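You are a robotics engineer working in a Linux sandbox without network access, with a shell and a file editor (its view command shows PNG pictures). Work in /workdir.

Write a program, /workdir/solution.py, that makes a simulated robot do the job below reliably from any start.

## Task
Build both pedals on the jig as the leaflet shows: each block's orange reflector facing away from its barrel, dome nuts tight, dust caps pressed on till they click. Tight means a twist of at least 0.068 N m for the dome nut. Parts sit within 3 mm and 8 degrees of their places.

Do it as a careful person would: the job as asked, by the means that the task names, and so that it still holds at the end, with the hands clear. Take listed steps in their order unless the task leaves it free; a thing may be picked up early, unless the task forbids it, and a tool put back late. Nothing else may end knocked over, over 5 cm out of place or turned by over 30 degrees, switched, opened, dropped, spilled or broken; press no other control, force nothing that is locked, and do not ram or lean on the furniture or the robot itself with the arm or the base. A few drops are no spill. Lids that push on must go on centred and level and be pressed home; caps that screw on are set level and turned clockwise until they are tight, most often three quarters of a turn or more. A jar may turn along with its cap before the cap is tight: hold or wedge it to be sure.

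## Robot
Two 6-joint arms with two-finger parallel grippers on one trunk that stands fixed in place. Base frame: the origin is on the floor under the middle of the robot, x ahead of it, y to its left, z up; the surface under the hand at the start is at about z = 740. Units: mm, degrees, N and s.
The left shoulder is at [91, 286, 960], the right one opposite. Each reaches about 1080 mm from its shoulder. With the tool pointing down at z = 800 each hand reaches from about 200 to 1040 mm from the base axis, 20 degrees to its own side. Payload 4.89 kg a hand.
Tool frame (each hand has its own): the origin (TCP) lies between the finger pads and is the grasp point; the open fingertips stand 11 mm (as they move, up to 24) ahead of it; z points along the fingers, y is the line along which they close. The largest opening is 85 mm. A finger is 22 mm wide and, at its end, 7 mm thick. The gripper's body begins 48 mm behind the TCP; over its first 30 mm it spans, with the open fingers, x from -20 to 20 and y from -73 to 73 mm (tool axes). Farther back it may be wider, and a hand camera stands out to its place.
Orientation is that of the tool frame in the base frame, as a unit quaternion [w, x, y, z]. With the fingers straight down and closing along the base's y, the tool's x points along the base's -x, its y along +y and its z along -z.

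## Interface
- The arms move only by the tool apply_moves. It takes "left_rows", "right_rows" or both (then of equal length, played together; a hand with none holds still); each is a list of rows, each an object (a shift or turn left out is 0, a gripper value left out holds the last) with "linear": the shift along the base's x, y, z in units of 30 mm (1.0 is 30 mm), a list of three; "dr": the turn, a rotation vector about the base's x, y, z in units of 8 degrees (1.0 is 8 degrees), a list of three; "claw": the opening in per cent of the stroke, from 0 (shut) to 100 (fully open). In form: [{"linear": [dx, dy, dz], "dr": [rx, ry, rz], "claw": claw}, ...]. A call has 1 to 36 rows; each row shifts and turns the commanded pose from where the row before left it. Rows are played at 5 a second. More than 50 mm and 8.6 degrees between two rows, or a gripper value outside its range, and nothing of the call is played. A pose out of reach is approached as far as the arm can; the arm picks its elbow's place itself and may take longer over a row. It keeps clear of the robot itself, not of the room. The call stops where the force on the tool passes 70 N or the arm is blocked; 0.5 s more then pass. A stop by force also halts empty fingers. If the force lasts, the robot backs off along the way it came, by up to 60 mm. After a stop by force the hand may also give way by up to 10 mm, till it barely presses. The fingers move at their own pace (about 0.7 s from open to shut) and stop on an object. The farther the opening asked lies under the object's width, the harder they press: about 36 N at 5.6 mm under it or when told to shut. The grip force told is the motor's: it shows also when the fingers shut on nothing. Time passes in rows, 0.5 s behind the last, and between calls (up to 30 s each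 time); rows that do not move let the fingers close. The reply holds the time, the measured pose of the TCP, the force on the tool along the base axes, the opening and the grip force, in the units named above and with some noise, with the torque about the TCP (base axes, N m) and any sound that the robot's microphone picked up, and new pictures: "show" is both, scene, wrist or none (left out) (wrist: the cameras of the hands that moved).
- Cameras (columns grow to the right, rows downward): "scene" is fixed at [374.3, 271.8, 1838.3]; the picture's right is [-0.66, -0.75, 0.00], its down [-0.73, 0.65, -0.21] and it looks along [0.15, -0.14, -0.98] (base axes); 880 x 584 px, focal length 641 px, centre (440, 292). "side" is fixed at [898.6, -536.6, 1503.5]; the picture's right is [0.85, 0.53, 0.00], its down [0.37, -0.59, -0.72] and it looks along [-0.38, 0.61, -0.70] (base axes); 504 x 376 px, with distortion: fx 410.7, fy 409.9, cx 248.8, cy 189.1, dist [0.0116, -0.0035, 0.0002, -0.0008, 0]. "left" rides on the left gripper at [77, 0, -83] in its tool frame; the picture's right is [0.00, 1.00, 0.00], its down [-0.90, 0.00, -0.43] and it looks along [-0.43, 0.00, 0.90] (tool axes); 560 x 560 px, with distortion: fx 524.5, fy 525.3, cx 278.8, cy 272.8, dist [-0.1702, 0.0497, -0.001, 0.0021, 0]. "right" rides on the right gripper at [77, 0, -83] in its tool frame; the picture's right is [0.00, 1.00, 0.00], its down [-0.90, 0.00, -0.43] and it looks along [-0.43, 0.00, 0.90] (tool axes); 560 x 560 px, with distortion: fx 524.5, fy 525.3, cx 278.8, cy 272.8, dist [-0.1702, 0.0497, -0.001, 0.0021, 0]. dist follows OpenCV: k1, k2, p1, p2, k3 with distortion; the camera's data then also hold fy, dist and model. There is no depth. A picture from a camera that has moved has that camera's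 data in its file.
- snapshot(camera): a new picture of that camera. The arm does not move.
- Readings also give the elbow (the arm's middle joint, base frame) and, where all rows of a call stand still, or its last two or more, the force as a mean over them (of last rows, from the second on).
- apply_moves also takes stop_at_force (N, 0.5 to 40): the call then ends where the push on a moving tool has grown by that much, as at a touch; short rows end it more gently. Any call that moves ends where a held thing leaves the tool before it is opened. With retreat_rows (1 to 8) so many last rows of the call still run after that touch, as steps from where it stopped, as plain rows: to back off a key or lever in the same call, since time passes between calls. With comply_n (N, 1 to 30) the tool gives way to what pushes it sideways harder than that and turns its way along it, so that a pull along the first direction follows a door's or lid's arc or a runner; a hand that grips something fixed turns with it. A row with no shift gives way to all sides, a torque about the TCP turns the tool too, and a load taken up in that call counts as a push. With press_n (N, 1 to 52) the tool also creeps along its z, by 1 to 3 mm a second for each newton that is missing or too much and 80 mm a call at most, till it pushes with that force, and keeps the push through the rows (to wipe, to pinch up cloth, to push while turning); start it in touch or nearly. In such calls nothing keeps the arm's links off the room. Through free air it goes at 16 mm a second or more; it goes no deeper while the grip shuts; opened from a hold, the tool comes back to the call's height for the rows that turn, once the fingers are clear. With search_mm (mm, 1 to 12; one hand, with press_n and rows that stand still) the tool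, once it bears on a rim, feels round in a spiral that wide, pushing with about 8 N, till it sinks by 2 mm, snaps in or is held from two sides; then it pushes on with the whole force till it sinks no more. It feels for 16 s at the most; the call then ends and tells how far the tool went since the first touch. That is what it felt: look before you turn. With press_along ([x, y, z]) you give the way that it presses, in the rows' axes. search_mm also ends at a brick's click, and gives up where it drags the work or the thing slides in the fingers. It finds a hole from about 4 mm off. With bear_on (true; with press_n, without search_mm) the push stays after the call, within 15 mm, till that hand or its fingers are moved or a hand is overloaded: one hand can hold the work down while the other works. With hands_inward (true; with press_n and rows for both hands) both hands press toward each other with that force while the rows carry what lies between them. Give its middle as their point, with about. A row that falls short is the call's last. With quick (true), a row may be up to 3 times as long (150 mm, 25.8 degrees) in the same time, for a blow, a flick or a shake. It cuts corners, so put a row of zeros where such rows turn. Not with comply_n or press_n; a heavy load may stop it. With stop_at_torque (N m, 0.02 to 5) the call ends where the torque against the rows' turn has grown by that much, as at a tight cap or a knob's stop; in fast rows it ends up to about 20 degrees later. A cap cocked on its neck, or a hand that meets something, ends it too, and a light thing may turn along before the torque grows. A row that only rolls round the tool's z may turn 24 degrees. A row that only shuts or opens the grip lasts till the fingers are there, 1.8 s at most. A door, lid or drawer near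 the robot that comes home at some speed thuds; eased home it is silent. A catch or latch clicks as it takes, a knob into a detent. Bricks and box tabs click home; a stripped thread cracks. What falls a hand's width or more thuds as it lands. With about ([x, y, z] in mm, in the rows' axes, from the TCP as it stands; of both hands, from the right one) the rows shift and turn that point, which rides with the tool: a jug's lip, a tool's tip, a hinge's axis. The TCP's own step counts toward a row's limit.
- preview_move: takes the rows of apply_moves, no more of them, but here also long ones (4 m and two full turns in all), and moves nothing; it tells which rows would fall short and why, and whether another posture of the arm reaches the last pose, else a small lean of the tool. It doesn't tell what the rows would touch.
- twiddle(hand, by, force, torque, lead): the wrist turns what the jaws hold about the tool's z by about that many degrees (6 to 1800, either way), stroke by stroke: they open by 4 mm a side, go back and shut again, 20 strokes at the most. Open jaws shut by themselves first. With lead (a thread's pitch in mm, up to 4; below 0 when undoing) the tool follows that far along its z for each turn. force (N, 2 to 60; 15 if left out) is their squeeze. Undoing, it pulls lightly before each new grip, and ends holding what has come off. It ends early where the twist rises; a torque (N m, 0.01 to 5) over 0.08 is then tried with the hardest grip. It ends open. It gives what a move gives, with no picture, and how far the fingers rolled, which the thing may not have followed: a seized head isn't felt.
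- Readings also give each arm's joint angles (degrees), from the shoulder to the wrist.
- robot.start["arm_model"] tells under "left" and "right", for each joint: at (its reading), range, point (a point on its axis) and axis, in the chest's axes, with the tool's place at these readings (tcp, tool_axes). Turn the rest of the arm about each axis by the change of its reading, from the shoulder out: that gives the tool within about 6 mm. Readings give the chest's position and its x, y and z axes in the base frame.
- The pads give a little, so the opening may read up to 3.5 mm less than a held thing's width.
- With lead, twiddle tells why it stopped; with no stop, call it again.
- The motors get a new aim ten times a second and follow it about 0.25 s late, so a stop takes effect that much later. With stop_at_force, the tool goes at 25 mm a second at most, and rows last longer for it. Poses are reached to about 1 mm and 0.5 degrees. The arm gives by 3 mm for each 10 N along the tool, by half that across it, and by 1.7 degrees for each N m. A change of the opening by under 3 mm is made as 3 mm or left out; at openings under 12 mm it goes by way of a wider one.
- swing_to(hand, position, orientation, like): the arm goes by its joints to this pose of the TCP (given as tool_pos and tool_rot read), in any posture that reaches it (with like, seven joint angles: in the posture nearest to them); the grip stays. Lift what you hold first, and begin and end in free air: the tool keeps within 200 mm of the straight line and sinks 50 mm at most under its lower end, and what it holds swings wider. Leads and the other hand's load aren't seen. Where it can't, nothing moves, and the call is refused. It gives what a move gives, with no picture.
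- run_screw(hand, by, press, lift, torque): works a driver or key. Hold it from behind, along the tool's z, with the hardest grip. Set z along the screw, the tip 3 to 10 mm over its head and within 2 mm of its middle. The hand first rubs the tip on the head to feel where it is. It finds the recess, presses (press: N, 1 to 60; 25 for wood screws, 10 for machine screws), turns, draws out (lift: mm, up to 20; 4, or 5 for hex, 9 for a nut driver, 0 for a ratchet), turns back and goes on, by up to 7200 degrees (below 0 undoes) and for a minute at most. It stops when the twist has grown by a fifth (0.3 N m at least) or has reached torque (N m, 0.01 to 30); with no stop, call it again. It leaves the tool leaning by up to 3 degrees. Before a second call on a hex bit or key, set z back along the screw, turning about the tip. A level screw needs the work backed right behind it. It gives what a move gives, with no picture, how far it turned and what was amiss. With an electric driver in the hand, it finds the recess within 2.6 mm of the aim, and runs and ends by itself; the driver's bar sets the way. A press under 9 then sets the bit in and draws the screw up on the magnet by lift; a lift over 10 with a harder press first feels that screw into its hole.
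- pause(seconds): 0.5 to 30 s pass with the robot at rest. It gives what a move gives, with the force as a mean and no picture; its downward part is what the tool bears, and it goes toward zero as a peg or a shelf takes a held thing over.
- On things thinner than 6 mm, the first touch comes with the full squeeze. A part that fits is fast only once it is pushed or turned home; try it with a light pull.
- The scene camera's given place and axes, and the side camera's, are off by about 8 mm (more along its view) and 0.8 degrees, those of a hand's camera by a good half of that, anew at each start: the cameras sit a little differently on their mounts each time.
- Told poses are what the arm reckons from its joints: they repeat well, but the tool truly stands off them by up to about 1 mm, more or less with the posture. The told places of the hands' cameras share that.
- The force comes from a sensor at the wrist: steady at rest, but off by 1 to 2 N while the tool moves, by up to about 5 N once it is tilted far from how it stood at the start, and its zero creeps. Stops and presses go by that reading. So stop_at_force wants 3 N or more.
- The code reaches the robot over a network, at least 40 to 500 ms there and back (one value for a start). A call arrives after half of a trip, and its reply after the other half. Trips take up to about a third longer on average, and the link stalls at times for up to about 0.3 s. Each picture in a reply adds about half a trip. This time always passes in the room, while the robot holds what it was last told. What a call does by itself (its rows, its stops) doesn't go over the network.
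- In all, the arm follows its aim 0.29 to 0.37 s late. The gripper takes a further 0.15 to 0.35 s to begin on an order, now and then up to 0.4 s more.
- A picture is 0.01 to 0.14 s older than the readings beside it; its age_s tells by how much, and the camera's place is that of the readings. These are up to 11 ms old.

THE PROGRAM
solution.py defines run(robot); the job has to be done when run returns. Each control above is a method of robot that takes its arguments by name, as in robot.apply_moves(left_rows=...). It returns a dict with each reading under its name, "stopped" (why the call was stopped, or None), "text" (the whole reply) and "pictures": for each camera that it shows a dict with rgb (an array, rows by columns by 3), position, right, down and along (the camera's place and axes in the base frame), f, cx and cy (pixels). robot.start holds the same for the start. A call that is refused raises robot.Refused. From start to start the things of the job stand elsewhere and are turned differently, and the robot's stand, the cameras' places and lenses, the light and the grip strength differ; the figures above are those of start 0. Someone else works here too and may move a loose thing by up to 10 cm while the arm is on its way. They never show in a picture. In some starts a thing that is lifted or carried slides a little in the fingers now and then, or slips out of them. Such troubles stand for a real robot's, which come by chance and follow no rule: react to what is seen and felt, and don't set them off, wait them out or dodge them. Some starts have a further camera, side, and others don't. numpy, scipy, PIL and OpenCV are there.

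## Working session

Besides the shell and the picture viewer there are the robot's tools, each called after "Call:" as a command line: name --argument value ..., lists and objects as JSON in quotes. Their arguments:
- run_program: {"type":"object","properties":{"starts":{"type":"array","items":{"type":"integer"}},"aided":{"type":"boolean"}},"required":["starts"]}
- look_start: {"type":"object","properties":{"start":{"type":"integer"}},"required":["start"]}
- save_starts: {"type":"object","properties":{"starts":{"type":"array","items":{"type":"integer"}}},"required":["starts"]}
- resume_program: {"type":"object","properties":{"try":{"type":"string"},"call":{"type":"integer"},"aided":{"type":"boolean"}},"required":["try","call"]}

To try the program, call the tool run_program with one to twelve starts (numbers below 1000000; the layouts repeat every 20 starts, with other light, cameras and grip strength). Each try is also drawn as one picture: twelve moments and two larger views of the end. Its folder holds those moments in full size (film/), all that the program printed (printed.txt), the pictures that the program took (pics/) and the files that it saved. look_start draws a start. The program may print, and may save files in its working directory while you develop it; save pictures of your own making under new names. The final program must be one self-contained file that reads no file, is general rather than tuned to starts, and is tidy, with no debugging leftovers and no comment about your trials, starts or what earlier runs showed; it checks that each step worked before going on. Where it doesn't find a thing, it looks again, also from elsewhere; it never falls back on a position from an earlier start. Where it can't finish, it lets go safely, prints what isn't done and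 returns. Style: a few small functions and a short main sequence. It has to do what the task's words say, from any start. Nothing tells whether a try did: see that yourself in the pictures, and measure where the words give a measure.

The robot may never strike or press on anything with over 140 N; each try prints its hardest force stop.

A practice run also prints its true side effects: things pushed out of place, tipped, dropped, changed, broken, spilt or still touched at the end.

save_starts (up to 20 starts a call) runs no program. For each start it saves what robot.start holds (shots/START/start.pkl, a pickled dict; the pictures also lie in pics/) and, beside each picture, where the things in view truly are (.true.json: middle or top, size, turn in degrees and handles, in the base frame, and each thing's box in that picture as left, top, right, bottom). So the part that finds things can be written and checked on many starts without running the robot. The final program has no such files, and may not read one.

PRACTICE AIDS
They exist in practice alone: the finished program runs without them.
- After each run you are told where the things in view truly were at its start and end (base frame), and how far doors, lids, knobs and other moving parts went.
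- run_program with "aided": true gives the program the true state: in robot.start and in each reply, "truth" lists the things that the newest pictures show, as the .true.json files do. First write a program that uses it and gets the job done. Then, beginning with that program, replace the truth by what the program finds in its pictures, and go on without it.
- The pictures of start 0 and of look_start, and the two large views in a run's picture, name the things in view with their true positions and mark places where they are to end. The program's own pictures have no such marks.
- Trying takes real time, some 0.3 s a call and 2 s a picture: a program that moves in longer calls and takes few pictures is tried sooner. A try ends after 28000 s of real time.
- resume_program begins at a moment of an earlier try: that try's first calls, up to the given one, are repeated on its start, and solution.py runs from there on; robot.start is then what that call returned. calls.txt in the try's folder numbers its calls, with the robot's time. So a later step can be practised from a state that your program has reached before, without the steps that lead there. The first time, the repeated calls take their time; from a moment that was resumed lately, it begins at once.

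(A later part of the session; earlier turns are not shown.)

View /workdir/dev/a.png

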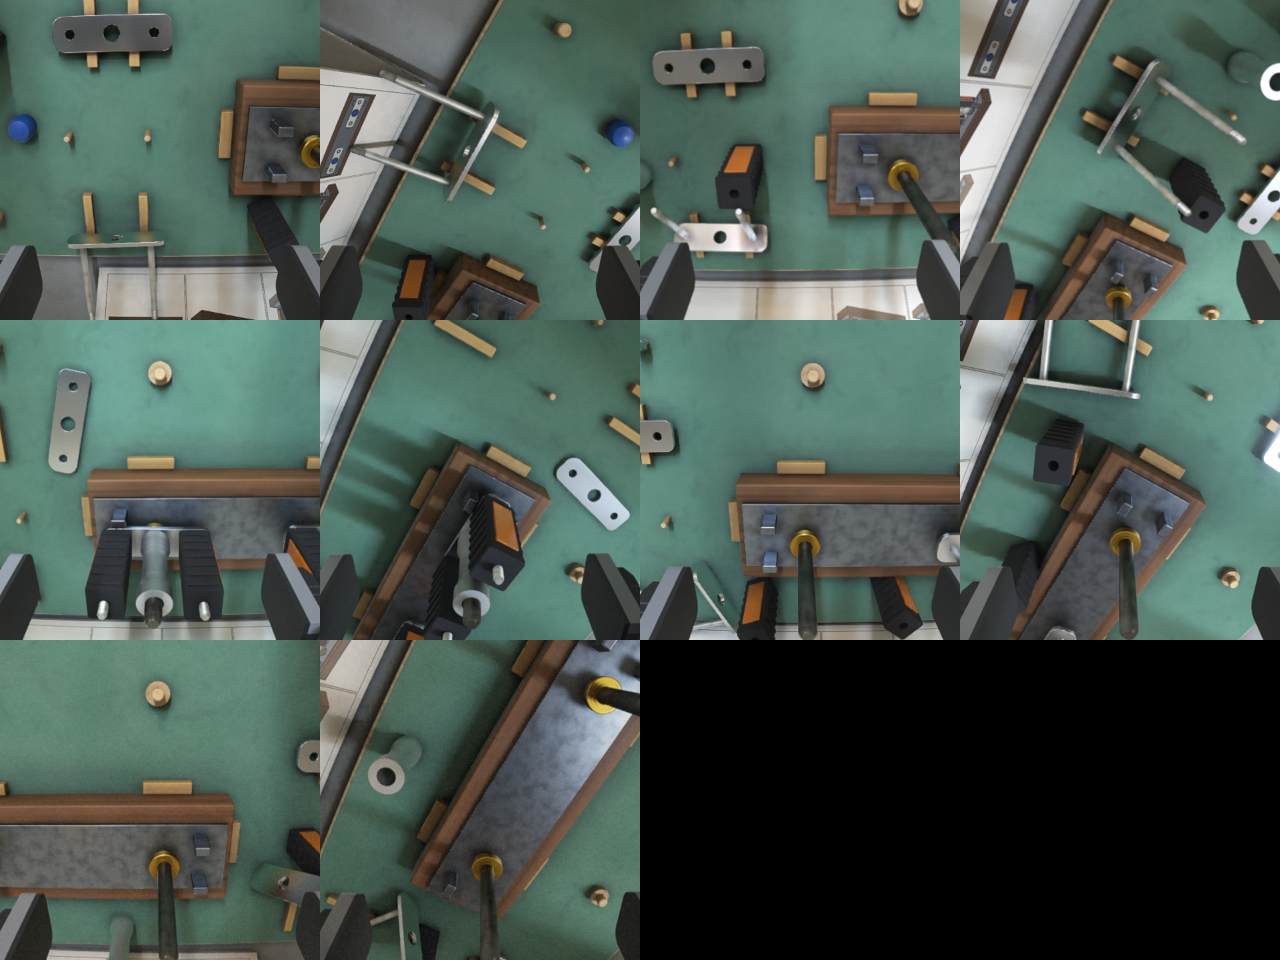

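```bash
cd /workdir && wc -l src/*.py && cat src/a_geometry.py src/b_parts.py
```

```text
  211 src/a_geometry.py
   82 src/b_parts.py
  290 src/c_vision.py
  183 src/d_arm.py
  212 src/e_bench.py
  377 src/f_hands.py
 1355 total
"""Builds two pedals on the jig, step by step as the leaflet shows.

Every part is found by matching the edges of its model to the hand cameras' pictures. A part is
measured again in the fingers, lowered on to its spindle or rod by feel, and checked by eye.
Lengths are in mm and angles in degrees; a pose is a 4 x 4 matrix, in the base frame unless said.
"""
from contextlib import suppress
from dataclasses import dataclass, field, replace
from functools import lru_cache
from itertools import islice, product

import cv2
import numpy as np
from numpy.linalg import inv, norm
from scipy.optimize import least_squares
from scipy.spatial import ConvexHull
from scipy.spatial.transform import Rotation


class Trouble(Exception):
    """A step did not work; it is tried again after a fresh look."""


# ---------------------------------------------------------------- poses

def frame(x=0.0, y=0.0, z=0.0, yaw=0.0, pitch=0.0, roll=0.0):
    pose = np.eye(4)
    pose[:3, 3] = x, y, z
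    if yaw or pitch or roll:
        pose[:3, :3] = Rotation.from_euler("ZYX", [yaw, pitch, roll], degrees=True).as_matrix()
    return pose


def unpack(pose):
    """The six numbers that frame() would make this pose from."""
    r = pose[:3, :3]
    angles = np.arctan2([r[1, 0], -r[2, 0], r[2, 1]], [r[0, 0], np.hypot(r[0, 0], r[1, 0]), r[2, 2]])
    return np.r_[pose[:3, 3], np.degrees(angles)]


def put(pose, points):
    return np.asarray(points) @ pose[:3, :3].T + pose[:3, 3]


def raised(pose, by):
    return frame(z=by) @ pose


def grid(xs, ys=(0.0,), zs=(0.0,)):
    return np.array(list(product(xs, ys, zs)), float)


def span(half, step):
    return np.arange(-half, half + step / 2, step)


def wrap(angle, period=360.0):
    return (angle + period / 2) % period - period / 2


DOWN = np.diag([-1.0, 1.0, -1.0, 1.0])  # the tool pointing down, its camera toward the robot
UP = np.array([0.0, 0.0, 1.0])


# ---------------------------------------------------------------- models

def ring(radius, z, x=0.0, y=0.0, n=24):
    a = np.arange(n) * 2 * np.pi / n
    return np.c_[x + radius * np.cos(a), y + radius * np.sin(a), np.full(n, float(z))]


def lathe(profile, x=0.0, y=0.0, n=24):
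    """Corners of a round solid with this profile of (radius, height)."""
    return np.vstack([ring(radius, z, x, y, n) for radius, z in profile])


def slab(size_x, size_y, bottom, top, x=0.0, y=0.0, fillet=0.0):
    """Corners of a box, its upright edges rounded."""
    cores = grid([x - size_x / 2 + fillet, x + size_x / 2 - fillet],
                 [y - size_y / 2 + fillet, y + size_y / 2 - fillet], [bottom, top])
    return np.vstack([core + ring(fillet, 0, n=16 if fillet else 1) for core in cores])


def sampled(edges, step):
    """Rows of point, stroke, the faces on both sides and sharpness, along edges (end, end, face, face, sharp)."""
    rows = []
    for a, b, *faces, sharp in edges:
        n = int(np.ceil(norm(b - a) / step))
        rows += [np.r_[a + (b - a) * (i + 0.5) / n, (b - a) / n, *faces, sharp] for i in range(n)]
    return np.array(rows)


def hull_edges(hull):
    normals = hull.equations[:, :3]
    for i, k in product(range(len(normals)), range(3)):
        j, ends = hull.neighbors[i, k], hull.points[hull.simplices[i, [k - 1, k - 2]]]
        if i < j and normals[i] @ normals[j] < 0.9999:
            yield *ends, normals[i], normals[j], normals[i] @ normals[j] < 0.55


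class Shape:
    """Convex solids, and loops (corners, facing) drawn on them, sampled along their edges and in their cores."""

    def __init__(self, solids, loops=(), step=3.0):
        hulls = [ConvexHull(corners) for corners in solids]
        rows = [sampled(hull_edges(hull), step) for hull in hulls]
        self.corners = np.vstack(solids)
        self.centre = (self.corners.min(0) + self.corners.max(0)) / 2
        self.solids = [(np.unique(hull.equations.round(5), axis=0), hull.min_bound, hull.max_bound) for hull in hulls]
        self.core = np.vstack([0.7 * row[::3, :3] + 0.15 * (low + high) for row, (_, low, high) in zip(rows, self.solids)])
        rows += [sampled(((a, b, facing, facing, True) for a, b in zip(corners, np.roll(corners, 1, 0))), step)
                 for corners, facing in loops]
        self.points, self.strokes, self.face_a, self.face_b, sharp = np.hsplit(np.vstack(rows), [3, 6, 9, 12])
        self.sharp = sharp[:, 0] > 0

    def hides(self, eye, points):
        """Which of the points this shape hides from the eye."""
        hidden = np.zeros(len(points), bool)
        low, high = np.minimum(points.min(0), eye), np.maximum(points.max(0), eye)
        for planes, solid_low, solid_high in self.solids:
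            if (solid_low < high).all() and (solid_high > low).all() and (planes[:, :3] @ eye > -planes[:, 3]).any():
                a, b = (p @ planes[:, :3].T + planes[:, 3] + 0.2 for p in (points, eye))
                t = a / np.where(a == b, 1e-9, a - b)
                hidden |= np.where(a > b, t, 0).max(1).clip(0) < np.where(a <= b, t, 1).min(1).clip(None, 1)
        return hidden

    def outline(self, eye):
        """Indices of the edge points that show as edges from the eye."""
        a, b = (((eye - self.points) * face).sum(1) > 0 for face in (self.face_a, self.face_b))
        shown = np.flatnonzero((a ^ b) | (a & b & self.sharp))
        return shown[~self.hides(eye, self.points[shown])]

    def distance(self, points, far):
        """How near the points come to the shape (below 0: inside), up to far."""
        for planes, low, high in self.solids:
            near = points[((points > low - far) & (points < high + far)).all(1)]
            if len(near):
                far = min(far, (near @ planes[:, :3].T + planes[:, 3]).max(1).min())
        return far


@dataclass(eq=False)
class Thing:
    shape: Shape
    pose: np.ndarray
    kind: "Kind" = None
    up: np.ndarray = None  # of a part that lies askew: its own direction that is up when it lies level

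    @property
    def centre(self):
        return put(self.pose, self.shape.centre)

    @property
    def bottom(self):
        return put(self.pose, self.shape.corners)[:, 2].min()

    @property
    def upright(self):
        return self.up is None and self.pose[2, 2] > 0.9

    def moved(self, motion):
        return replace(self, pose=motion @ self.pose)

    def turned(self, yaw=0.0, pitch=0.0, roll=0.0):
        """The thing turned about its middle."""
        return self.moved(frame(*self.centre, yaw, pitch, roll) @ frame(*-self.centre))

    def levelled(self):
        """The thing as it would lie without what props it up."""
        if self.up is None:
            return self
        x, y, z = self.pose[:3, :3] @ self.up
        level = self.turned(0, *np.degrees([-np.arcsin(x), np.arctan2(y, z)]))
        return level.moved(frame(z=self.bottom - level.bottom))

    def overlaps(self, others):
        return any(other.shape.distance(put(inv(other.pose) @ self.pose, self.shape.core), 0) < 0 for other in others)


def clearance(thing, others, far=20.0):
    """The least distance between a thing and any of the others, up to far."""
    for other in others:
        relative = inv(other.pose) @ thing.pose
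        corners = put(relative, thing.shape.corners)
        if ((corners.min(0) < other.shape.corners.max(0) + far).all()
                and (corners.max(0) > other.shape.corners.min(0) - far).all()):
            far = other.shape.distance(np.vstack([corners, put(relative, thing.shape.points)]), far)
            far = thing.shape.distance(put(inv(relative), other.shape.points), far)
    return far


def fingertip(gap):
    """How far the fingertips stand ahead of the TCP at this opening."""
    return np.sqrt(57.15 ** 2 - (gap / 2 - 6) ** 2) - 33.15


@lru_cache(None)
def gripper(gap):
    """The hand and wrist in the tool frame, at this opening."""
    tip, half = fingertip(gap), gap / 2
    solids = [slab(40, 84, -104, -48), lathe([(39, -190), (39, -103)], n=8), lathe([(62, -300), (62, -190)], n=8),
              slab(26, 34, -120, -83, -46), slab(34, 32, -118, -85, 84)]
    for side in (-1, 1):
        pad = np.vstack([slab(22, 7, tip - 38, tip - 3, 0, half + 3.5), slab(16, 7, tip - 3, tip, 0, half + 3.5)])
        links = np.vstack([slab(30, 30, tip - 50, tip - 38, 0, half + 17), slab(38, 64, -90, -70, 0, 42)])
        solids += [s * [1, side, 1] for s in (pad, slab(15, 6, tip - 38, tip - 6, 0, half + 10), links)]
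    return Shape(solids, step=6)


def hand_at(tool, gap):
    return Thing(gripper(round(gap)), tool)


# ---------------------------------------------------------------- the kit

TABLE_HEIGHT, BOARD_THICKNESS = 740.0, 14.0
BOARD_SIZE, BOARD_MIDDLE = np.array([326.0, 810.0]), np.array([-37.0, 0.0])
JIG_TOP, SPINDLE_Y, SPINDLE_TOP = 32.0, 75.0, 141.0
ROD_Y, ROD_TOP = 31.0, 134.5
SPINDLE = [(5.5, 36), (5.5, SPINDLE_TOP - 4), (2.8, SPINDLE_TOP)]
JIG = Thing(Shape([slab(60.4, 250, 27, JIG_TOP)]
                  + [lathe(p, 0, y) for y in (-SPINDLE_Y, SPINDLE_Y) for p in (SPINDLE, [(9, 30), (9, 39.5)])]
                  + [slab(7, 10.5, 30, 52.5, x, y) for x in (-17.7, 17.7) for y in (-102.8, 102.8)], step=4), frame())
PLINTH = Thing(Shape([slab(89.5, 259, 0, 29)], step=6), frame())
RESTS = Thing(Shape([solid * [1, side, 1] for side in (-1, 1) for solid in (
    *(slab(50, 8, 0, 8, x, y) for x, y in ((-80, 208), (-80, 242), (80, 205), (80, 255))),
    *(slab(9.5, 39, 0, 8, x, 78) for x in (-51.3, 51.3)), slab(39, 7, 0, 8, 0, 137),
    *(lathe([(r, 0), (r, h)], x, y, 8) for r, h, x, y in (
        (9, 7, -125, 70), (4.5, 16, -125, 70), (4.5, 8, -150, 200), (4.5, 8, -150, 260),
        (2.5, 15, 0, 200), (2.5, 15, 0, 265), (5, 22, 80, 340))))], step=4), frame())
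ROOM = Thing(Shape([slab(*BOARD_SIZE, -40, 0, *BOARD_MIDDLE), slab(3000, 3000, -60, -BOARD_THICKNESS),
                    slab(40, 3000, -60, 900, 380)], step=200), frame())  # the board, the table and the wall
LEAFLET = Thing(Shape([np.vstack([slab(150, 421, -15, -14, 220), slab(4, 421, 243, 244, 290)])], step=8), frame())
SUPPORTS = (JIG_TOP, (0, 0), (70, 255)), (0.0, BOARD_MIDDLE, BOARD_SIZE), (-BOARD_THICKNESS, (0, 0), (700, 1300))


def support(x, y, margin=0.0):
    """The height of the jig, the board or the table at this spot."""
    return next((level for level, middle, size in SUPPORTS
                 if (abs(np.subtract((x, y), middle)) < np.divide(size, 2) + margin).all()), -BOARD_THICKNESS)


@dataclass(eq=False)
class Kind:
    """A kind of part. Its frame lies in the middle of its underside; the jaws close along its y."""
    name: str
    shape: Shape
    paint: str  # its colour, see View.paint
    width: float  # between the jaws
    grip: float  # height of the fingertips on it
    period: float  # the turn after which it is gripped the same; 0 for a round part
    seat: float  # height of its underside in the finished pedal
    offsets: tuple = (0,)  # its places along the pedal, from the spindle; those off the middle are on a rod
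    early: float = 0.0  # how far above its seat the hand lets go of it
    rests: tuple = ()  # where it waits on the left half of the board, as (x, y, z, yaw)
    lying: tuple = ()  # its other stable attitudes, as (pitch, roll)
    plain: float = 0.42  # the least match at which it counts as seen


ROD = [(3, 2), (3, 86), (1.6, 87.5)]
BARREL_END = [(11, 0), (11, 11), (8, 21)]
DOME = [(4.8, 5)] + [(4.8 * np.cos(a), 8.2 + 4.8 * np.sin(a)) for a in np.radians([0, 22, 44, 66, 85])]
REFLECTOR = grid([12.5], span(4, 4), np.linspace(14, 58, 8))


def holes(height, *circles):
    """The rims of upright holes (radius, x) through a part."""
    return [(ring(radius, z, x), UP if z else -UP) for z in (0, height) for radius, x in circles]


BEARING = Kind("bearing", Shape([lathe([(11.8, 0), (11.8, 7)], n=32)], holes(7, (5.9, 0))),
               "brass", 24, 0.0, 0, 39.5, early=38, rests=((-125, 70, 7, 0),))
INNER = Kind("inner plate", Shape([slab(26, 88, 0, 4, fillet=7)] + [lathe(ROD, 0, y, 12) for y in (-ROD_Y, ROD_Y)],
                                  holes(4, (6.1, 0))),
             "steel", 68, 71.0, 180, 47.0, rests=((80, 230, 8, 0),), lying=((97, 0),))
BARREL = Kind("barrel", Shape([lathe(BARREL_END), lathe([(9, 5), (9, 67)]), lathe([(r, 72 - z) for r, z in BARREL_END])],
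                              holes(72, (6, 0))),
              "steel", 22, 55.0, 0, 51.0, lying=((90, 0),))
BLOCK = Kind("block", Shape([slab(24, 24.5, 0, 72, fillet=1.5)], holes(72, (3.5, 0))),
             "black", 24.5, 52.0, 90, 51.0, (ROD_Y, -ROD_Y), lying=((90, 0),))
OUTER = Kind("outer plate", Shape([slab(88, 26, 0, 4, fillet=7)], holes(4, (6.1, 0), (3.5, ROD_Y), (3.5, -ROD_Y))),
             "steel", 26, -1.5, 180, 123.0, rests=((-80, 225, 8, 90),))
NUT = Kind("dome nut", Shape([lathe([(5.77, 0), (5.77, 7)], n=6), lathe(DOME)], step=1.5),
           "steel", 10, 1.3, 60, 127.0, (ROD_Y, -ROD_Y), early=5, rests=((-150, 200, 8, 0), (-150, 260, 8, 0)),
           lying=((0, 90),), plain=0.25)
CAP = Kind("dust cap", Shape([lathe([(10.4, 0), (10.4, 13.7), (7.8, 17)], n=32)], [(ring(6, 0), -UP)]),
           "blue", 21, 5.0, 0, 127.5, early=2, lying=((90, 0), (180, 0)))
STEPS = (BEARING, INNER, BARREL, BLOCK, OUTER, NUT, CAP)


def on_rests(kind):
    """Parts of this kind, one on each of its rests."""
    return [Thing(kind.shape, frame(x, side * y, z, yaw), kind) for (x, y, z, yaw), side in product(kind.rests, (1, -1))]
```

```bash
cd /workdir && cat src/c_vision.py src/d_arm.py
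```

```text
# ---------------------------------------------------------------- seeing

PACKING = np.float32(128)


def packed(image):
    """The image in fixed point, to save memory; sample() reads it."""
    return (image * PACKING).round().astype(np.int16)


def sample(image, pixels):
    pixels = np.ascontiguousarray(pixels, np.float32)
    return cv2.remap(image, pixels if pixels.ndim == 3 else pixels[None], None, cv2.INTER_LINEAR,
                     borderMode=cv2.BORDER_REPLICATE) / PACKING


def blurred(image, by):
    return cv2.GaussianBlur(np.asarray(image, np.float32), (0, 0), by)


class View:
    """A picture with its camera's pose, and the things known to stand in front of the camera."""

    def __init__(self, picture, pose, covers=()):
        self.pose, self.covers = pose, list(covers)
        self.focal = np.array([picture["f"], picture.get("fy", picture["f"])])
        self.middle = np.array([picture["cx"], picture["cy"]])
        self.dist = np.array(picture.get("dist", np.zeros(5)), float)
        self.rgb, self.maps = picture["rgb"], {}
        self.size = np.array(self.rgb.shape[1::-1])
        self.tone = packed(12 * np.sqrt(blurred(self.rgb, 0.8) + 10))  # lifts the faint edges on dark rubber

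    @property
    def eye(self):
        return self.pose[:3, 3]

    def pixels(self, points):
        q = put(inv(self.pose), points)
        x, y = np.moveaxis(q[..., :2] / q[..., 2:].clip(1e-3), -1, 0)
        k1, k2, p1, p2, k3 = self.dist
        r = (x * x + y * y).clip(0, 1.2)
        scale = 1 + r * (k1 + r * (k2 + r * k3))
        return np.stack([x * scale + 2 * p1 * x * y + p2 * (r + 2 * x * x),
                         y * scale + 2 * p2 * x * y + p1 * (r + 2 * y * y)], -1) * self.focal + self.middle

    def inside(self, pixels):
        return ((pixels > 2) & (pixels < self.size - 3)).all(-1)

    def shows(self, points, others=()):
        """Which of the points are in the picture, with nothing in front of them."""
        shown = self.inside(self.pixels(points))
        for cover in [*self.covers, *others]:
            if shown.any():
                back = inv(cover.pose)
                shown[shown] = ~cover.shape.hides(put(back, self.eye), put(back, points[shown]))
        return shown

    def paint(self, name):
        """Where the picture has this colour, from 0 to 1."""
        if name not in self.maps:
            smooth = blurred(self.rgb, 1.3)
            r, g, b = np.moveaxis(np.log(smooth + 8), -1, 0)
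            level = np.log(np.percentile(smooth.max(2), 70) + 8)
            margins = {
                "green": lambda: [g - r - 0.17, g - b + 0.08],
                "blue": lambda: [b - g - 0.3, b - r - 0.5],
                "brass": lambda: [g - b - 0.45, 0.45 - (r - g)],
                "orange": lambda: [r - b - 0.38, r - g - 0.12],
                "black": lambda: [level - 0.3 - np.maximum(r, g), 0.2 - abs(g - r), 0.45 - abs(b - g)],
                "steel": lambda: [0.3 - (g - r), 0.35 - (r - b), 0.3 - (b - g), g - level + 0.7],
            }[name]()
            self.maps[name] = packed((np.min(margins, 0) * 8 + 0.5).clip(0, 1))
        return self.maps[name]

    def grain(self, blur):
        if blur not in self.maps:
            self.maps[blur] = packed(grain_of(self.tone / PACKING, blur))
        return self.maps[blur]

    def edges(self, thing, others=()):
        """The thing's visible edge points, their normals in the picture, their lengths there, and their share."""
        shown = thing.shape.outline(put(inv(thing.pose), self.eye))
        points = put(thing.pose, thing.shape.points[shown])
        strokes = self.pixels(points + 0.1 * thing.shape.strokes[shown] @ thing.pose[:3, :3].T) - self.pixels(points)
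        lengths = norm(strokes, axis=1) + 1e-9
        free = self.shows(points, others)
        normals = strokes[:, ::-1] * [1, -1] / lengths[:, None]
        return points[free], normals[free], 10 * lengths[free], free.mean()

    def nearest_edges(self, points, normals, reach):
        """The picture's edge next to each point, along its normal, and that edge's strength."""
        steps = span(reach + 1, 0.5)
        pixels = self.pixels(points)
        profile = sample(self.tone, pixels[:, None] + steps[:, None] * normals[:, None])
        slope = norm(profile[:, 2:] - profile[:, :-2], axis=2)
        before, here, after, steps = slope[:, :-2], slope[:, 1:-1], slope[:, 2:], steps[2:-2]
        peaks = np.sqrt(here) * (here >= before) * (here >= after) * np.exp(-0.5 * (steps / reach) ** 2)
        best = np.arange(len(points)), peaks.argmax(1)
        bend = np.minimum(before[best] - 2 * here[best] + after[best], -1e-6)
        offset = steps[best[1]] + 0.25 * ((before[best] - after[best]) / bend).clip(-1, 1)
        return pixels + offset[:, None] * normals, (here[best] / 7).clip(0, 1) ** 2 * (peaks[best] > 0)


def camera_pose(picture):
    pose = frame(*picture["position"])
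    pose[:3, :3] = Rotation.from_matrix(np.array([picture[k] for k in ("right", "down", "along")]).T).as_matrix()
    return pose


def grain_of(image, blur):
    """Strength and direction of the edges, as the cosine and sine of the doubled angle."""
    dx, dy = (cv2.Sobel(image, -1, *order, scale=1 / 8) for order in ((1, 0), (0, 1)))
    xx, yy, xy = (blurred(cv2.transform(a * b, np.ones((1, 3))), blur) for a, b in ((dx, dx), (dy, dy), (dx, dy)))
    return np.dstack([xx - yy, 2 * xy]) / (xx + yy + 3 + 3 * np.median((xx + yy)[::4, ::4]))[..., None]


def doubled(normals):
    return np.c_[normals[:, 0] ** 2 - normals[:, 1] ** 2, 2 * normals[:, 0] * normals[:, 1]]


def match(thing, views, others=(), shifts=np.zeros((1, 3)), blur=0.7):
    """How well the thing's edges agree with the pictures' (up to 1), for each shift of it."""
    total, length, seen = np.zeros(len(shifts)), 1e-9, 0.0
    for view in views:
        points, normals, lengths, share = view.edges(thing, others)
        if share:
            grain = sample(view.grain(blur), view.pixels(points + shifts[:, None]))
            total += (grain * doubled(normals) * lengths[:, None]).sum((1, 2))
            length, seen = length + lengths.sum(), seen + share
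    return total / length * min(1.0, seen / (0.4 * min(len(views), 3)))


def painted(points, paints, views, others=()):
    """The share of these colours at the points, and how many of them were seen."""
    seen = [np.max([sample(view.paint(name), view.pixels(points))[0] for name in paints], 0)[view.shows(points, others)]
            for view in views]
    seen = np.concatenate([[], *seen])
    return seen.sum() / max(len(seen), 1), len(seen)


def ranked(entries):
    """Entries that begin with a score, the best first."""
    return sorted(entries, key=lambda entry: -entry[0])


def scan(thing, poses, shifts, views, others=(), blur=1.2):
    """The best match among the poses, each tried at all the shifts."""
    found = []
    for pose in poses:
        scores = match(Thing(thing.shape, pose), views, others, shifts, blur)
        found.append((scores.max(), frame(*shifts[scores.argmax()]) @ pose))
    return replace(thing, pose=ranked(found)[0][1])


def refine(things, views, slack, others=(), axes=np.eye(4), reaches=(4, 3, 2, 1.5)):
    """Moves the things as one, to fit the edges. slack: how freely they shift along and turn about the axes."""
    pivot = frame(*things[0].centre)
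    pivot[:3, :3] = axes[:3, :3]
    slack, state = np.array(slack, float), np.zeros(6)

    def motion(amounts):
        x, y, z, roll, pitch, yaw = amounts * slack
        return pivot @ frame(x, y, z, yaw, pitch, roll) @ inv(pivot)

    def misses(amounts):
        moved = motion(amounts)
        return np.concatenate([((view.pixels(put(moved, points)) - found) * normals).sum(1)
                               for view, points, normals, found, _ in pairs])

    for reach in reaches:
        group, pairs = [thing.moved(motion(state)) for thing in things], []
        for view, thing in product(views, group):
            points, normals, lengths, _ = view.edges(thing, [*others, *(t for t in group if t is not thing)])
            if len(points):
                found, strength = view.nearest_edges(points, normals, reach)
                pairs.append((view, put(inv(motion(state)), points), normals, found, strength * lengths / 8))
        if not pairs:
            break
        miss, step = misses(state), np.zeros(6)
        slopes = np.array([(misses(state + 0.01 * e) - miss) / 0.01 for e in np.eye(6)]).T
        for _ in range(4):
            weights = np.concatenate([pair[4] for pair in pairs]) / (1 + (3 * (miss + slopes @ step) / reach) ** 2)
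            step = -np.linalg.solve(slopes.T @ (slopes * weights[:, None]) + np.eye(6), slopes.T @ (weights * miss) + state)
        state += step
    return [thing.moved(motion(state)) for thing in things]


def find_board(pictures):
    """The kit's rough pose in the base frame, from the green of its board."""
    views = [View(picture, camera_pose(picture)) for picture in pictures]
    xs, ys = np.arange(100, 1400, 5.0), np.arange(-900, 900, 5.0)
    ground = grid(xs, ys, [TABLE_HEIGHT + BOARD_THICKNESS]).reshape(len(xs), len(ys), 3)
    green = sum(sample(view.paint("green") - 0.25, view.pixels(ground)) * view.inside(view.pixels(ground)) for view in views)
    found = []
    for yaw in span(60, 1.5):
        local = put(frame(yaw=-yaw), grid(span(450, 5), span(450, 5))).reshape(181, 181, 3)
        cover = cv2.filter2D(green, -1, (abs(local[..., :2]) < BOARD_SIZE / 2).all(2).astype(np.float32),
                             borderType=cv2.BORDER_CONSTANT)
        found.append((cover.max() * 25 / BOARD_SIZE.prod(), ground.reshape(-1, 3)[cover.argmax()], yaw))
    share, middle, yaw = ranked(found)[0]
    if share < 0.25:
        raise Trouble("the board is not in sight")
    return frame(*middle, yaw) @ frame(*-BOARD_MIDDLE)


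def resting(kind):
    """The part's pose in each of its stable attitudes, on the plane z = 0 with its middle over the origin."""
    parts = [Thing(kind.shape, frame(0, 0, 0, 0, *attitude)) for attitude in ((0, 0), *kind.lying)]
    return [frame(*-part.centre[:2], -part.bottom) @ part.pose for part in parts]


def plan_grain(views, plane, fineness):
    """The views' edges, laid on a level grid of points and averaged, on a finer grid."""
    def fine(values):
        return cv2.resize(values.astype(np.float32), None, fx=fineness, fy=fineness)

    grain, weight = 0.0, 0.3
    for view in views:
        pixels = view.pixels(plane)
        nearness = fine(view.inside(pixels) * (300 / norm(plane - view.eye, axis=2)) ** 2)[..., None]
        grain, weight = grain + grain_of(sample(view.tone, fine(pixels)), 0.8) * nearness, weight + nearness
    return grain / weight


def likely_places(kind, pose, views, around=(0, 0), within=700.0, cell=1.25):
    """The part, shifted and turned from this pose over the table, the board or the jig to where its outline shows."""
    shown = kind.shape.outline(put(inv(pose), 1e5 * UP))
    points, strokes = put(pose, kind.shape.points[shown]), kind.shape.strokes[shown] @ pose[:3, :3].T
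    points, strokes = (rows[norm(strokes[:, :2], axis=1) > 2 * abs(strokes[:, 2])] for rows in (points, strokes))
    lengths, reach = norm(strokes, axis=1)[:, None], int(norm(points[:, :2], axis=1).max() / cell) + 2
    found = []
    for level, middle, size in SUPPORTS:
        xs, ys = (np.arange(max(m - s / 2 - 15, a - within), min(m + s / 2 + 15, a + within), 4 * cell)
                  for m, s, a in zip(middle, size, around))
        if min(len(xs), len(ys)) < 3:
            continue
        grain = plan_grain(views, grid(xs, ys, [level + np.median(points[:, 2])]).reshape(len(xs), -1, 3), 4)
        best = yaws = np.zeros(grain.shape[:2], np.float32)
        for yaw in np.arange(0, 360 if abs(pose[2, 2]) < 0.7 else kind.period or 1, 7.5):
            turn, kernel = frame(yaw=yaw), np.zeros((2 * reach + 1, 2 * reach + 1, 2), np.float32)
            cells = (put(turn, points) / cell + reach + 0.5).astype(int)
            np.add.at(kernel, (cells[:, 0], cells[:, 1]), doubled(put(turn, strokes) * [1, -1, 0] / lengths) * lengths)
            score = sum(cv2.filter2D(grain[..., k], -1, kernel[..., k]) for k in (0, 1)) / lengths.sum()
            best, yaws = np.maximum(best, score), np.where(score > best, yaw, yaws)
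        for i, j in np.argwhere((best == cv2.dilate(best, np.ones((15, 15), np.uint8))) & (best > 0.1)):
            x, y = xs[0] + cell * (i - 1.5), ys[0] + cell * (j - 1.5)
            if level in (support(x, y, 0), support(x, y, 5)):
                found.append((best[i, j], Thing(kind.shape, frame(x, y, level, yaws[i, j]) @ pose, kind)))
    return [part for _, part in ranked(found)[:150]]


def colouring(part, views, others=()):
    """The share of the part that has its proper colour."""
    paints = (part.kind.paint, "orange") if part.kind is BLOCK else (part.kind.paint,)
    return painted(put(part.pose, part.shape.core), paints, views, others)[0]


def plausible(parts, count, views, others):
    """The first so many of the parts that have room where they are, and show the right colour."""
    return list(islice((part for part in parts if not part.overlaps(others) and colouring(part, views, others) > 0.25), count))


def belief(part, views, others=()):
    return match(part, views, others)[0] * min(1.0, colouring(part, views, others) / 0.45)


def settle(part, views, others, within=3.0):
    """The part at the pose nearby that fits the views best."""
    turns = span(within * 2, 6) if part.kind.period or abs(part.pose[2, 2]) < 0.7 else [0]
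    part = scan(part, [part.turned(turn).pose for turn in turns], grid(span(within, 1), span(within, 1)), views, others)
    return refine([part], views, (3, 3, 0.5, 0.5, 0.5, 5), others)[0]


def propped(part, views, others):
    """The level part at the tilt that fits the views best, as when it lies partly on something else."""
    part = replace(part, up=part.pose[2, :3])
    for blur, turn, shift in ((4, 10, 4), (4, 10, 4), (3, 6, 3), (2, 4, 2), (1.2, 2, 1)):
        poses = [part.turned(*turns).pose for turns in product((-turn, 0, turn), repeat=3)]
        part = scan(part, poses, grid(*[span(2 * shift, shift)] * 3), views, others, blur)
    return refine([part], views, (3, 3, 3, 5, 5, 5), others)[0]


def reflector_shift(block, view):
    """How far to the side the reflector shows on the block's outward face; infinite if it does not show there."""
    across = span(16, 0.5)
    points = put(block.pose, grid([12.5], across, np.linspace(24, 54, 6))).reshape(len(across), -1, 3)
    orange = sample(view.paint("orange"), view.pixels(points)).mean(1)
    return orange @ across / orange.sum() if orange.mean() > 0.2 else np.inf


# ---------------------------------------------------------------- moving

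CRUISE = SPINDLE_TOP + 25  # nothing on the bench but the leaflet is this high


class Arm:
    """One arm: its latest readings, its moves and its camera."""
    STROKE, WRIST, KNUCKLE, SIDESTEP, LENGTH = 85.0, 242.0, 100.0, 133.8, 817.0

    def __init__(self, robot, name, kit):
        self.robot, self.name, self.side = robot, name, 1 if name == "left" else -1
        self.kit = kit  # the kit's pose in the base frame, as this arm reckons it
        self.base = np.add(robot.start["chest position"], robot.start["arm_model"][name]["point"][0])
        self.reply, self.heard = robot.start, ""
        self.load = None  # the part that it carries, with its pose in the tool frame
        self.mount = inv(self.sight(robot.start)) @ camera_pose(robot.start["pictures"][name])

    def read(self, name):
        return np.array(self.reply[f"{self.name}_{name}"], float)

    @property
    def gap(self):
        return float(self.read("finger_gap"))

    @property
    def holding(self):
        return self.gap > 7 and self.read("gripper_force") > 8

    @property
    def tool(self):
        return self.tool_in(self.reply)

    def tool_in(self, reply):
        pose = frame(*reply[f"{self.name}_tool_pos"])
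        pose[:3, :3] = Rotation.from_quat(np.roll(reply[f"{self.name}_tool_rot"], -1)).as_matrix()
        return inv(self.kit) @ pose

    def sight(self, reply):
        """The TCP with the told axes of the camera, which are finer than those of the tool."""
        pose = camera_pose(reply["pictures"][self.name])
        pose[:3, 3] = reply[f"{self.name}_tool_pos"]
        return pose

    def posture(self, tool):
        """For this pose of the tool: the arm's spare length, and the twist of its last joint."""
        tool = self.kit @ tool
        wrist = tool[:3, 3] - self.WRIST * tool[:3, 2] - self.base
        heading = np.arctan2(wrist[1], wrist[0]) + self.side * np.arcsin(min(1, self.SIDESTEP / norm(wrist[:2])))
        across = np.array([-np.sin(heading), np.cos(heading), 0])
        ahead = np.cross(tool[:3, 2], across)
        forearm_end = wrist + self.side * self.SIDESTEP * across - self.KNUCKLE * ahead / norm(ahead)
        return self.LENGTH - norm(forearm_end), -np.degrees(np.arctan2(*across @ tool[:3, :2]))

    def reaches(self, *tools):
        return all(spare > 12 and abs(twist) < 160 for spare, twist in map(self.posture, tools))

    def drawn_in(self, tool):
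        """The nearest pose to this one that the arm reaches."""
        tool = tool @ frame(yaw=self.posture(tool)[1] - np.clip(self.posture(tool)[1], -150, 150))
        inward = put(inv(self.kit), self.base)[:2] - tool[:2, 3]
        while self.posture(tool)[0] < 10:
            tool = frame(*10 * inward / norm(inward)) @ tool
        return tool

    def rows(self, start, end, step, turn):
        """Rows from one pose to another, the wrist turning the way that it can."""
        twist = self.posture(end)[1] - self.posture(start)[1]
        if abs(twist) > 100:
            halfway = frame(*(end - start)[:3, 3] / 2) @ start @ frame(yaw=-twist / 2)
            return self.rows(start, halfway, step, turn) + self.rows(halfway, end, step, turn)
        start, end = self.kit @ start, self.kit @ end
        shift = (end - start)[:3, 3]
        spin = Rotation.from_matrix(end[:3, :3] @ start[:3, :3].T).as_rotvec(degrees=True)
        n = int(np.ceil(max(norm(shift) / step, norm(spin) / turn) - 1e-6))
        return [{"linear": list(shift / n / 30), "dr": list(spin / n / 8)} for _ in range(n)]

    def play(self, rows, **options):
        """Plays the rows; returns why they were stopped, if they were."""
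        for i in range(0, max(len(rows), 1), 36):
            try:
                self.reply = self.robot.apply_moves(**{f"{self.name}_rows": rows[i:i + 36] or [{}]}, **options)
            except self.robot.Refused as refusal:
                raise Trouble(f"a move was refused ({refusal})") from None
            self.heard += self.reply["text"].partition("heard:")[2].partition("\n")[0]
            if self.reply["stopped"]:
                break
        return self.reply["stopped"]

    def move(self, *poses, step=45.0, turn=8.0):
        """Moves through free air."""
        starts = (self.tool, *poses)
        stopped = self.play([row for a, b in zip(starts, poses) for row in self.rows(a, b, step, turn)])
        if stopped:
            raise Trouble(stopped)

    def feel(self, pose, step=5.0, force=5.0):
        """Moves gently; true if something was touched on the way."""
        return bool(self.play(self.rows(self.tool, pose, step, 8.0), stop_at_force=force))

    def sink(self, height, step, force=5.0):
        """Feels its way straight down, yielding to the sides; true if it got to this height."""
        for _ in range(8):
            before = self.tool[2, 3]
            if before <= height or not self.feel(raised(self.tool, height - before), step, force):
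                return True
            if before - self.tool[2, 3] < 0.7:
                break
        return False

    def travel(self, target, hanging=30.0):
        """Moves over the spindles and in front of the leaflet; hanging: how far hand or load reach below the TCP."""
        def way_up(pose):
            rise = max(0.0, CRUISE + hanging - pose[2, 3])
            way = [self.drawn_in(raised(pose, by)) for by in (min(rise, 90), rise)]
            return [*way, frame(x=min(0.0, 125 - way[1][0, 3])) @ way[1]]

        self.move(*way_up(self.tool), *way_up(target)[::-1], target)

    def jaws(self, gap):
        if abs(gap - self.gap) > 1:
            self.play([{"claw": 100 * min(gap, self.STROKE) / self.STROKE}])

    def release(self):
        """Opens the fingers if they press on anything, and takes the hand straight up."""
        self.load = None
        if self.read("gripper_force") > 8:
            self.jaws(self.gap + 8.5)
        if self.tool[2, 3] < CRUISE + 10:
            self.move(self.drawn_in(raised(self.tool, CRUISE + 20 - self.tool[2, 3])), step=20)

    def view(self, reply):
        hand = hand_at(self.tool_in(reply), reply[f"{self.name}_finger_gap"])
        return View(reply["pictures"][self.name], inv(self.kit) @ self.sight(reply) @ self.mount, [hand])

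    def look(self, pose=None):
        if pose is not None:
            self.travel(self.drawn_in(pose))
        self.play([], show="wrist")
        return self.view(self.reply)

    def park(self):
        aside = inv(self.kit) @ frame(330, self.side * 520, self.kit[2, 3] + 300) @ DOWN
        if norm((self.tool - aside)[:3, 3]) > 20:
            self.travel(aside)


def aim(target, at, yaw=0.0, pitch=0.0):
    """The pose of the tool that has the target at this point of the tool frame."""
    return frame(*target, yaw, pitch) @ DOWN @ frame(*-np.array(at, float))


def calibrate(arm):
    """Finds how the camera truly sits on the hand, from all-round views of an outer plate."""
    def fitted(plate, view, within):
        plate = scan(plate, [plate.pose], grid(span(within, 2), span(within, 2)), [view], blur=2.0)
        return refine([plate], [view], (10, 10, 10, 3, 3, 5), reaches=(6, 4, 3, 2, 1.5, 1.5))[0]

    def misses(state):
        for view, sight in zip(views, sights):
            view.pose = sight @ arm.mount @ frame(*state[:6])
        return np.ravel([view.pixels(put(plate.pose @ frame(*state[6:]), OUTER.shape.corners)) for view in views]) - seen

    side, (x, y, z, _) = arm.side, OUTER.rests[0]
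    view = arm.look(aim((x, side * y, z), (-40, 0, 270)))
    plates = [fitted(plate, view, 4) for plate in likely_places(OUTER, frame(), [view])[:5]]
    plate = max(plates, key=lambda plate: belief(plate, [view]), default=None)
    if not plate or belief(plate, [view]) < 0.65:
        raise Trouble("no outer plate in sight")
    shots = [(view, plate)]
    for at, yaw, pitch in (((-40, 0, 125), 0, -28), ((0, 0, 125), 0, 28), ((0, 40, 130), -80, 0), ((-60, -70, 240), -80, 0),
                           ((-90, 60, 240), 110, 0), ((0, -40, 130), 110, 0)):
        arm.move(arm.drawn_in(aim(plate.centre, at, side * yaw, pitch)))
        view = arm.look()
        shots.append((view, fitted(plate, view, 20)))
    views, plates = zip(*[(view, plate) for view, plate in shots if belief(plate, [view]) > 0.6])
    sights = [view.pose @ inv(arm.mount) for view in views]
    seen = np.ravel([view.pixels(put(plate.pose, OUTER.shape.corners)) for view, plate in zip(views, plates)])
    fit = least_squares(misses, np.zeros(10), loss="soft_l1", f_scale=0.5)
    if len(views) < 6 or fit.fun.std() > 1.5:
        raise Trouble("the views of the outer plate disagree")
    arm.mount = arm.mount @ frame(*fit.x[:6])
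```

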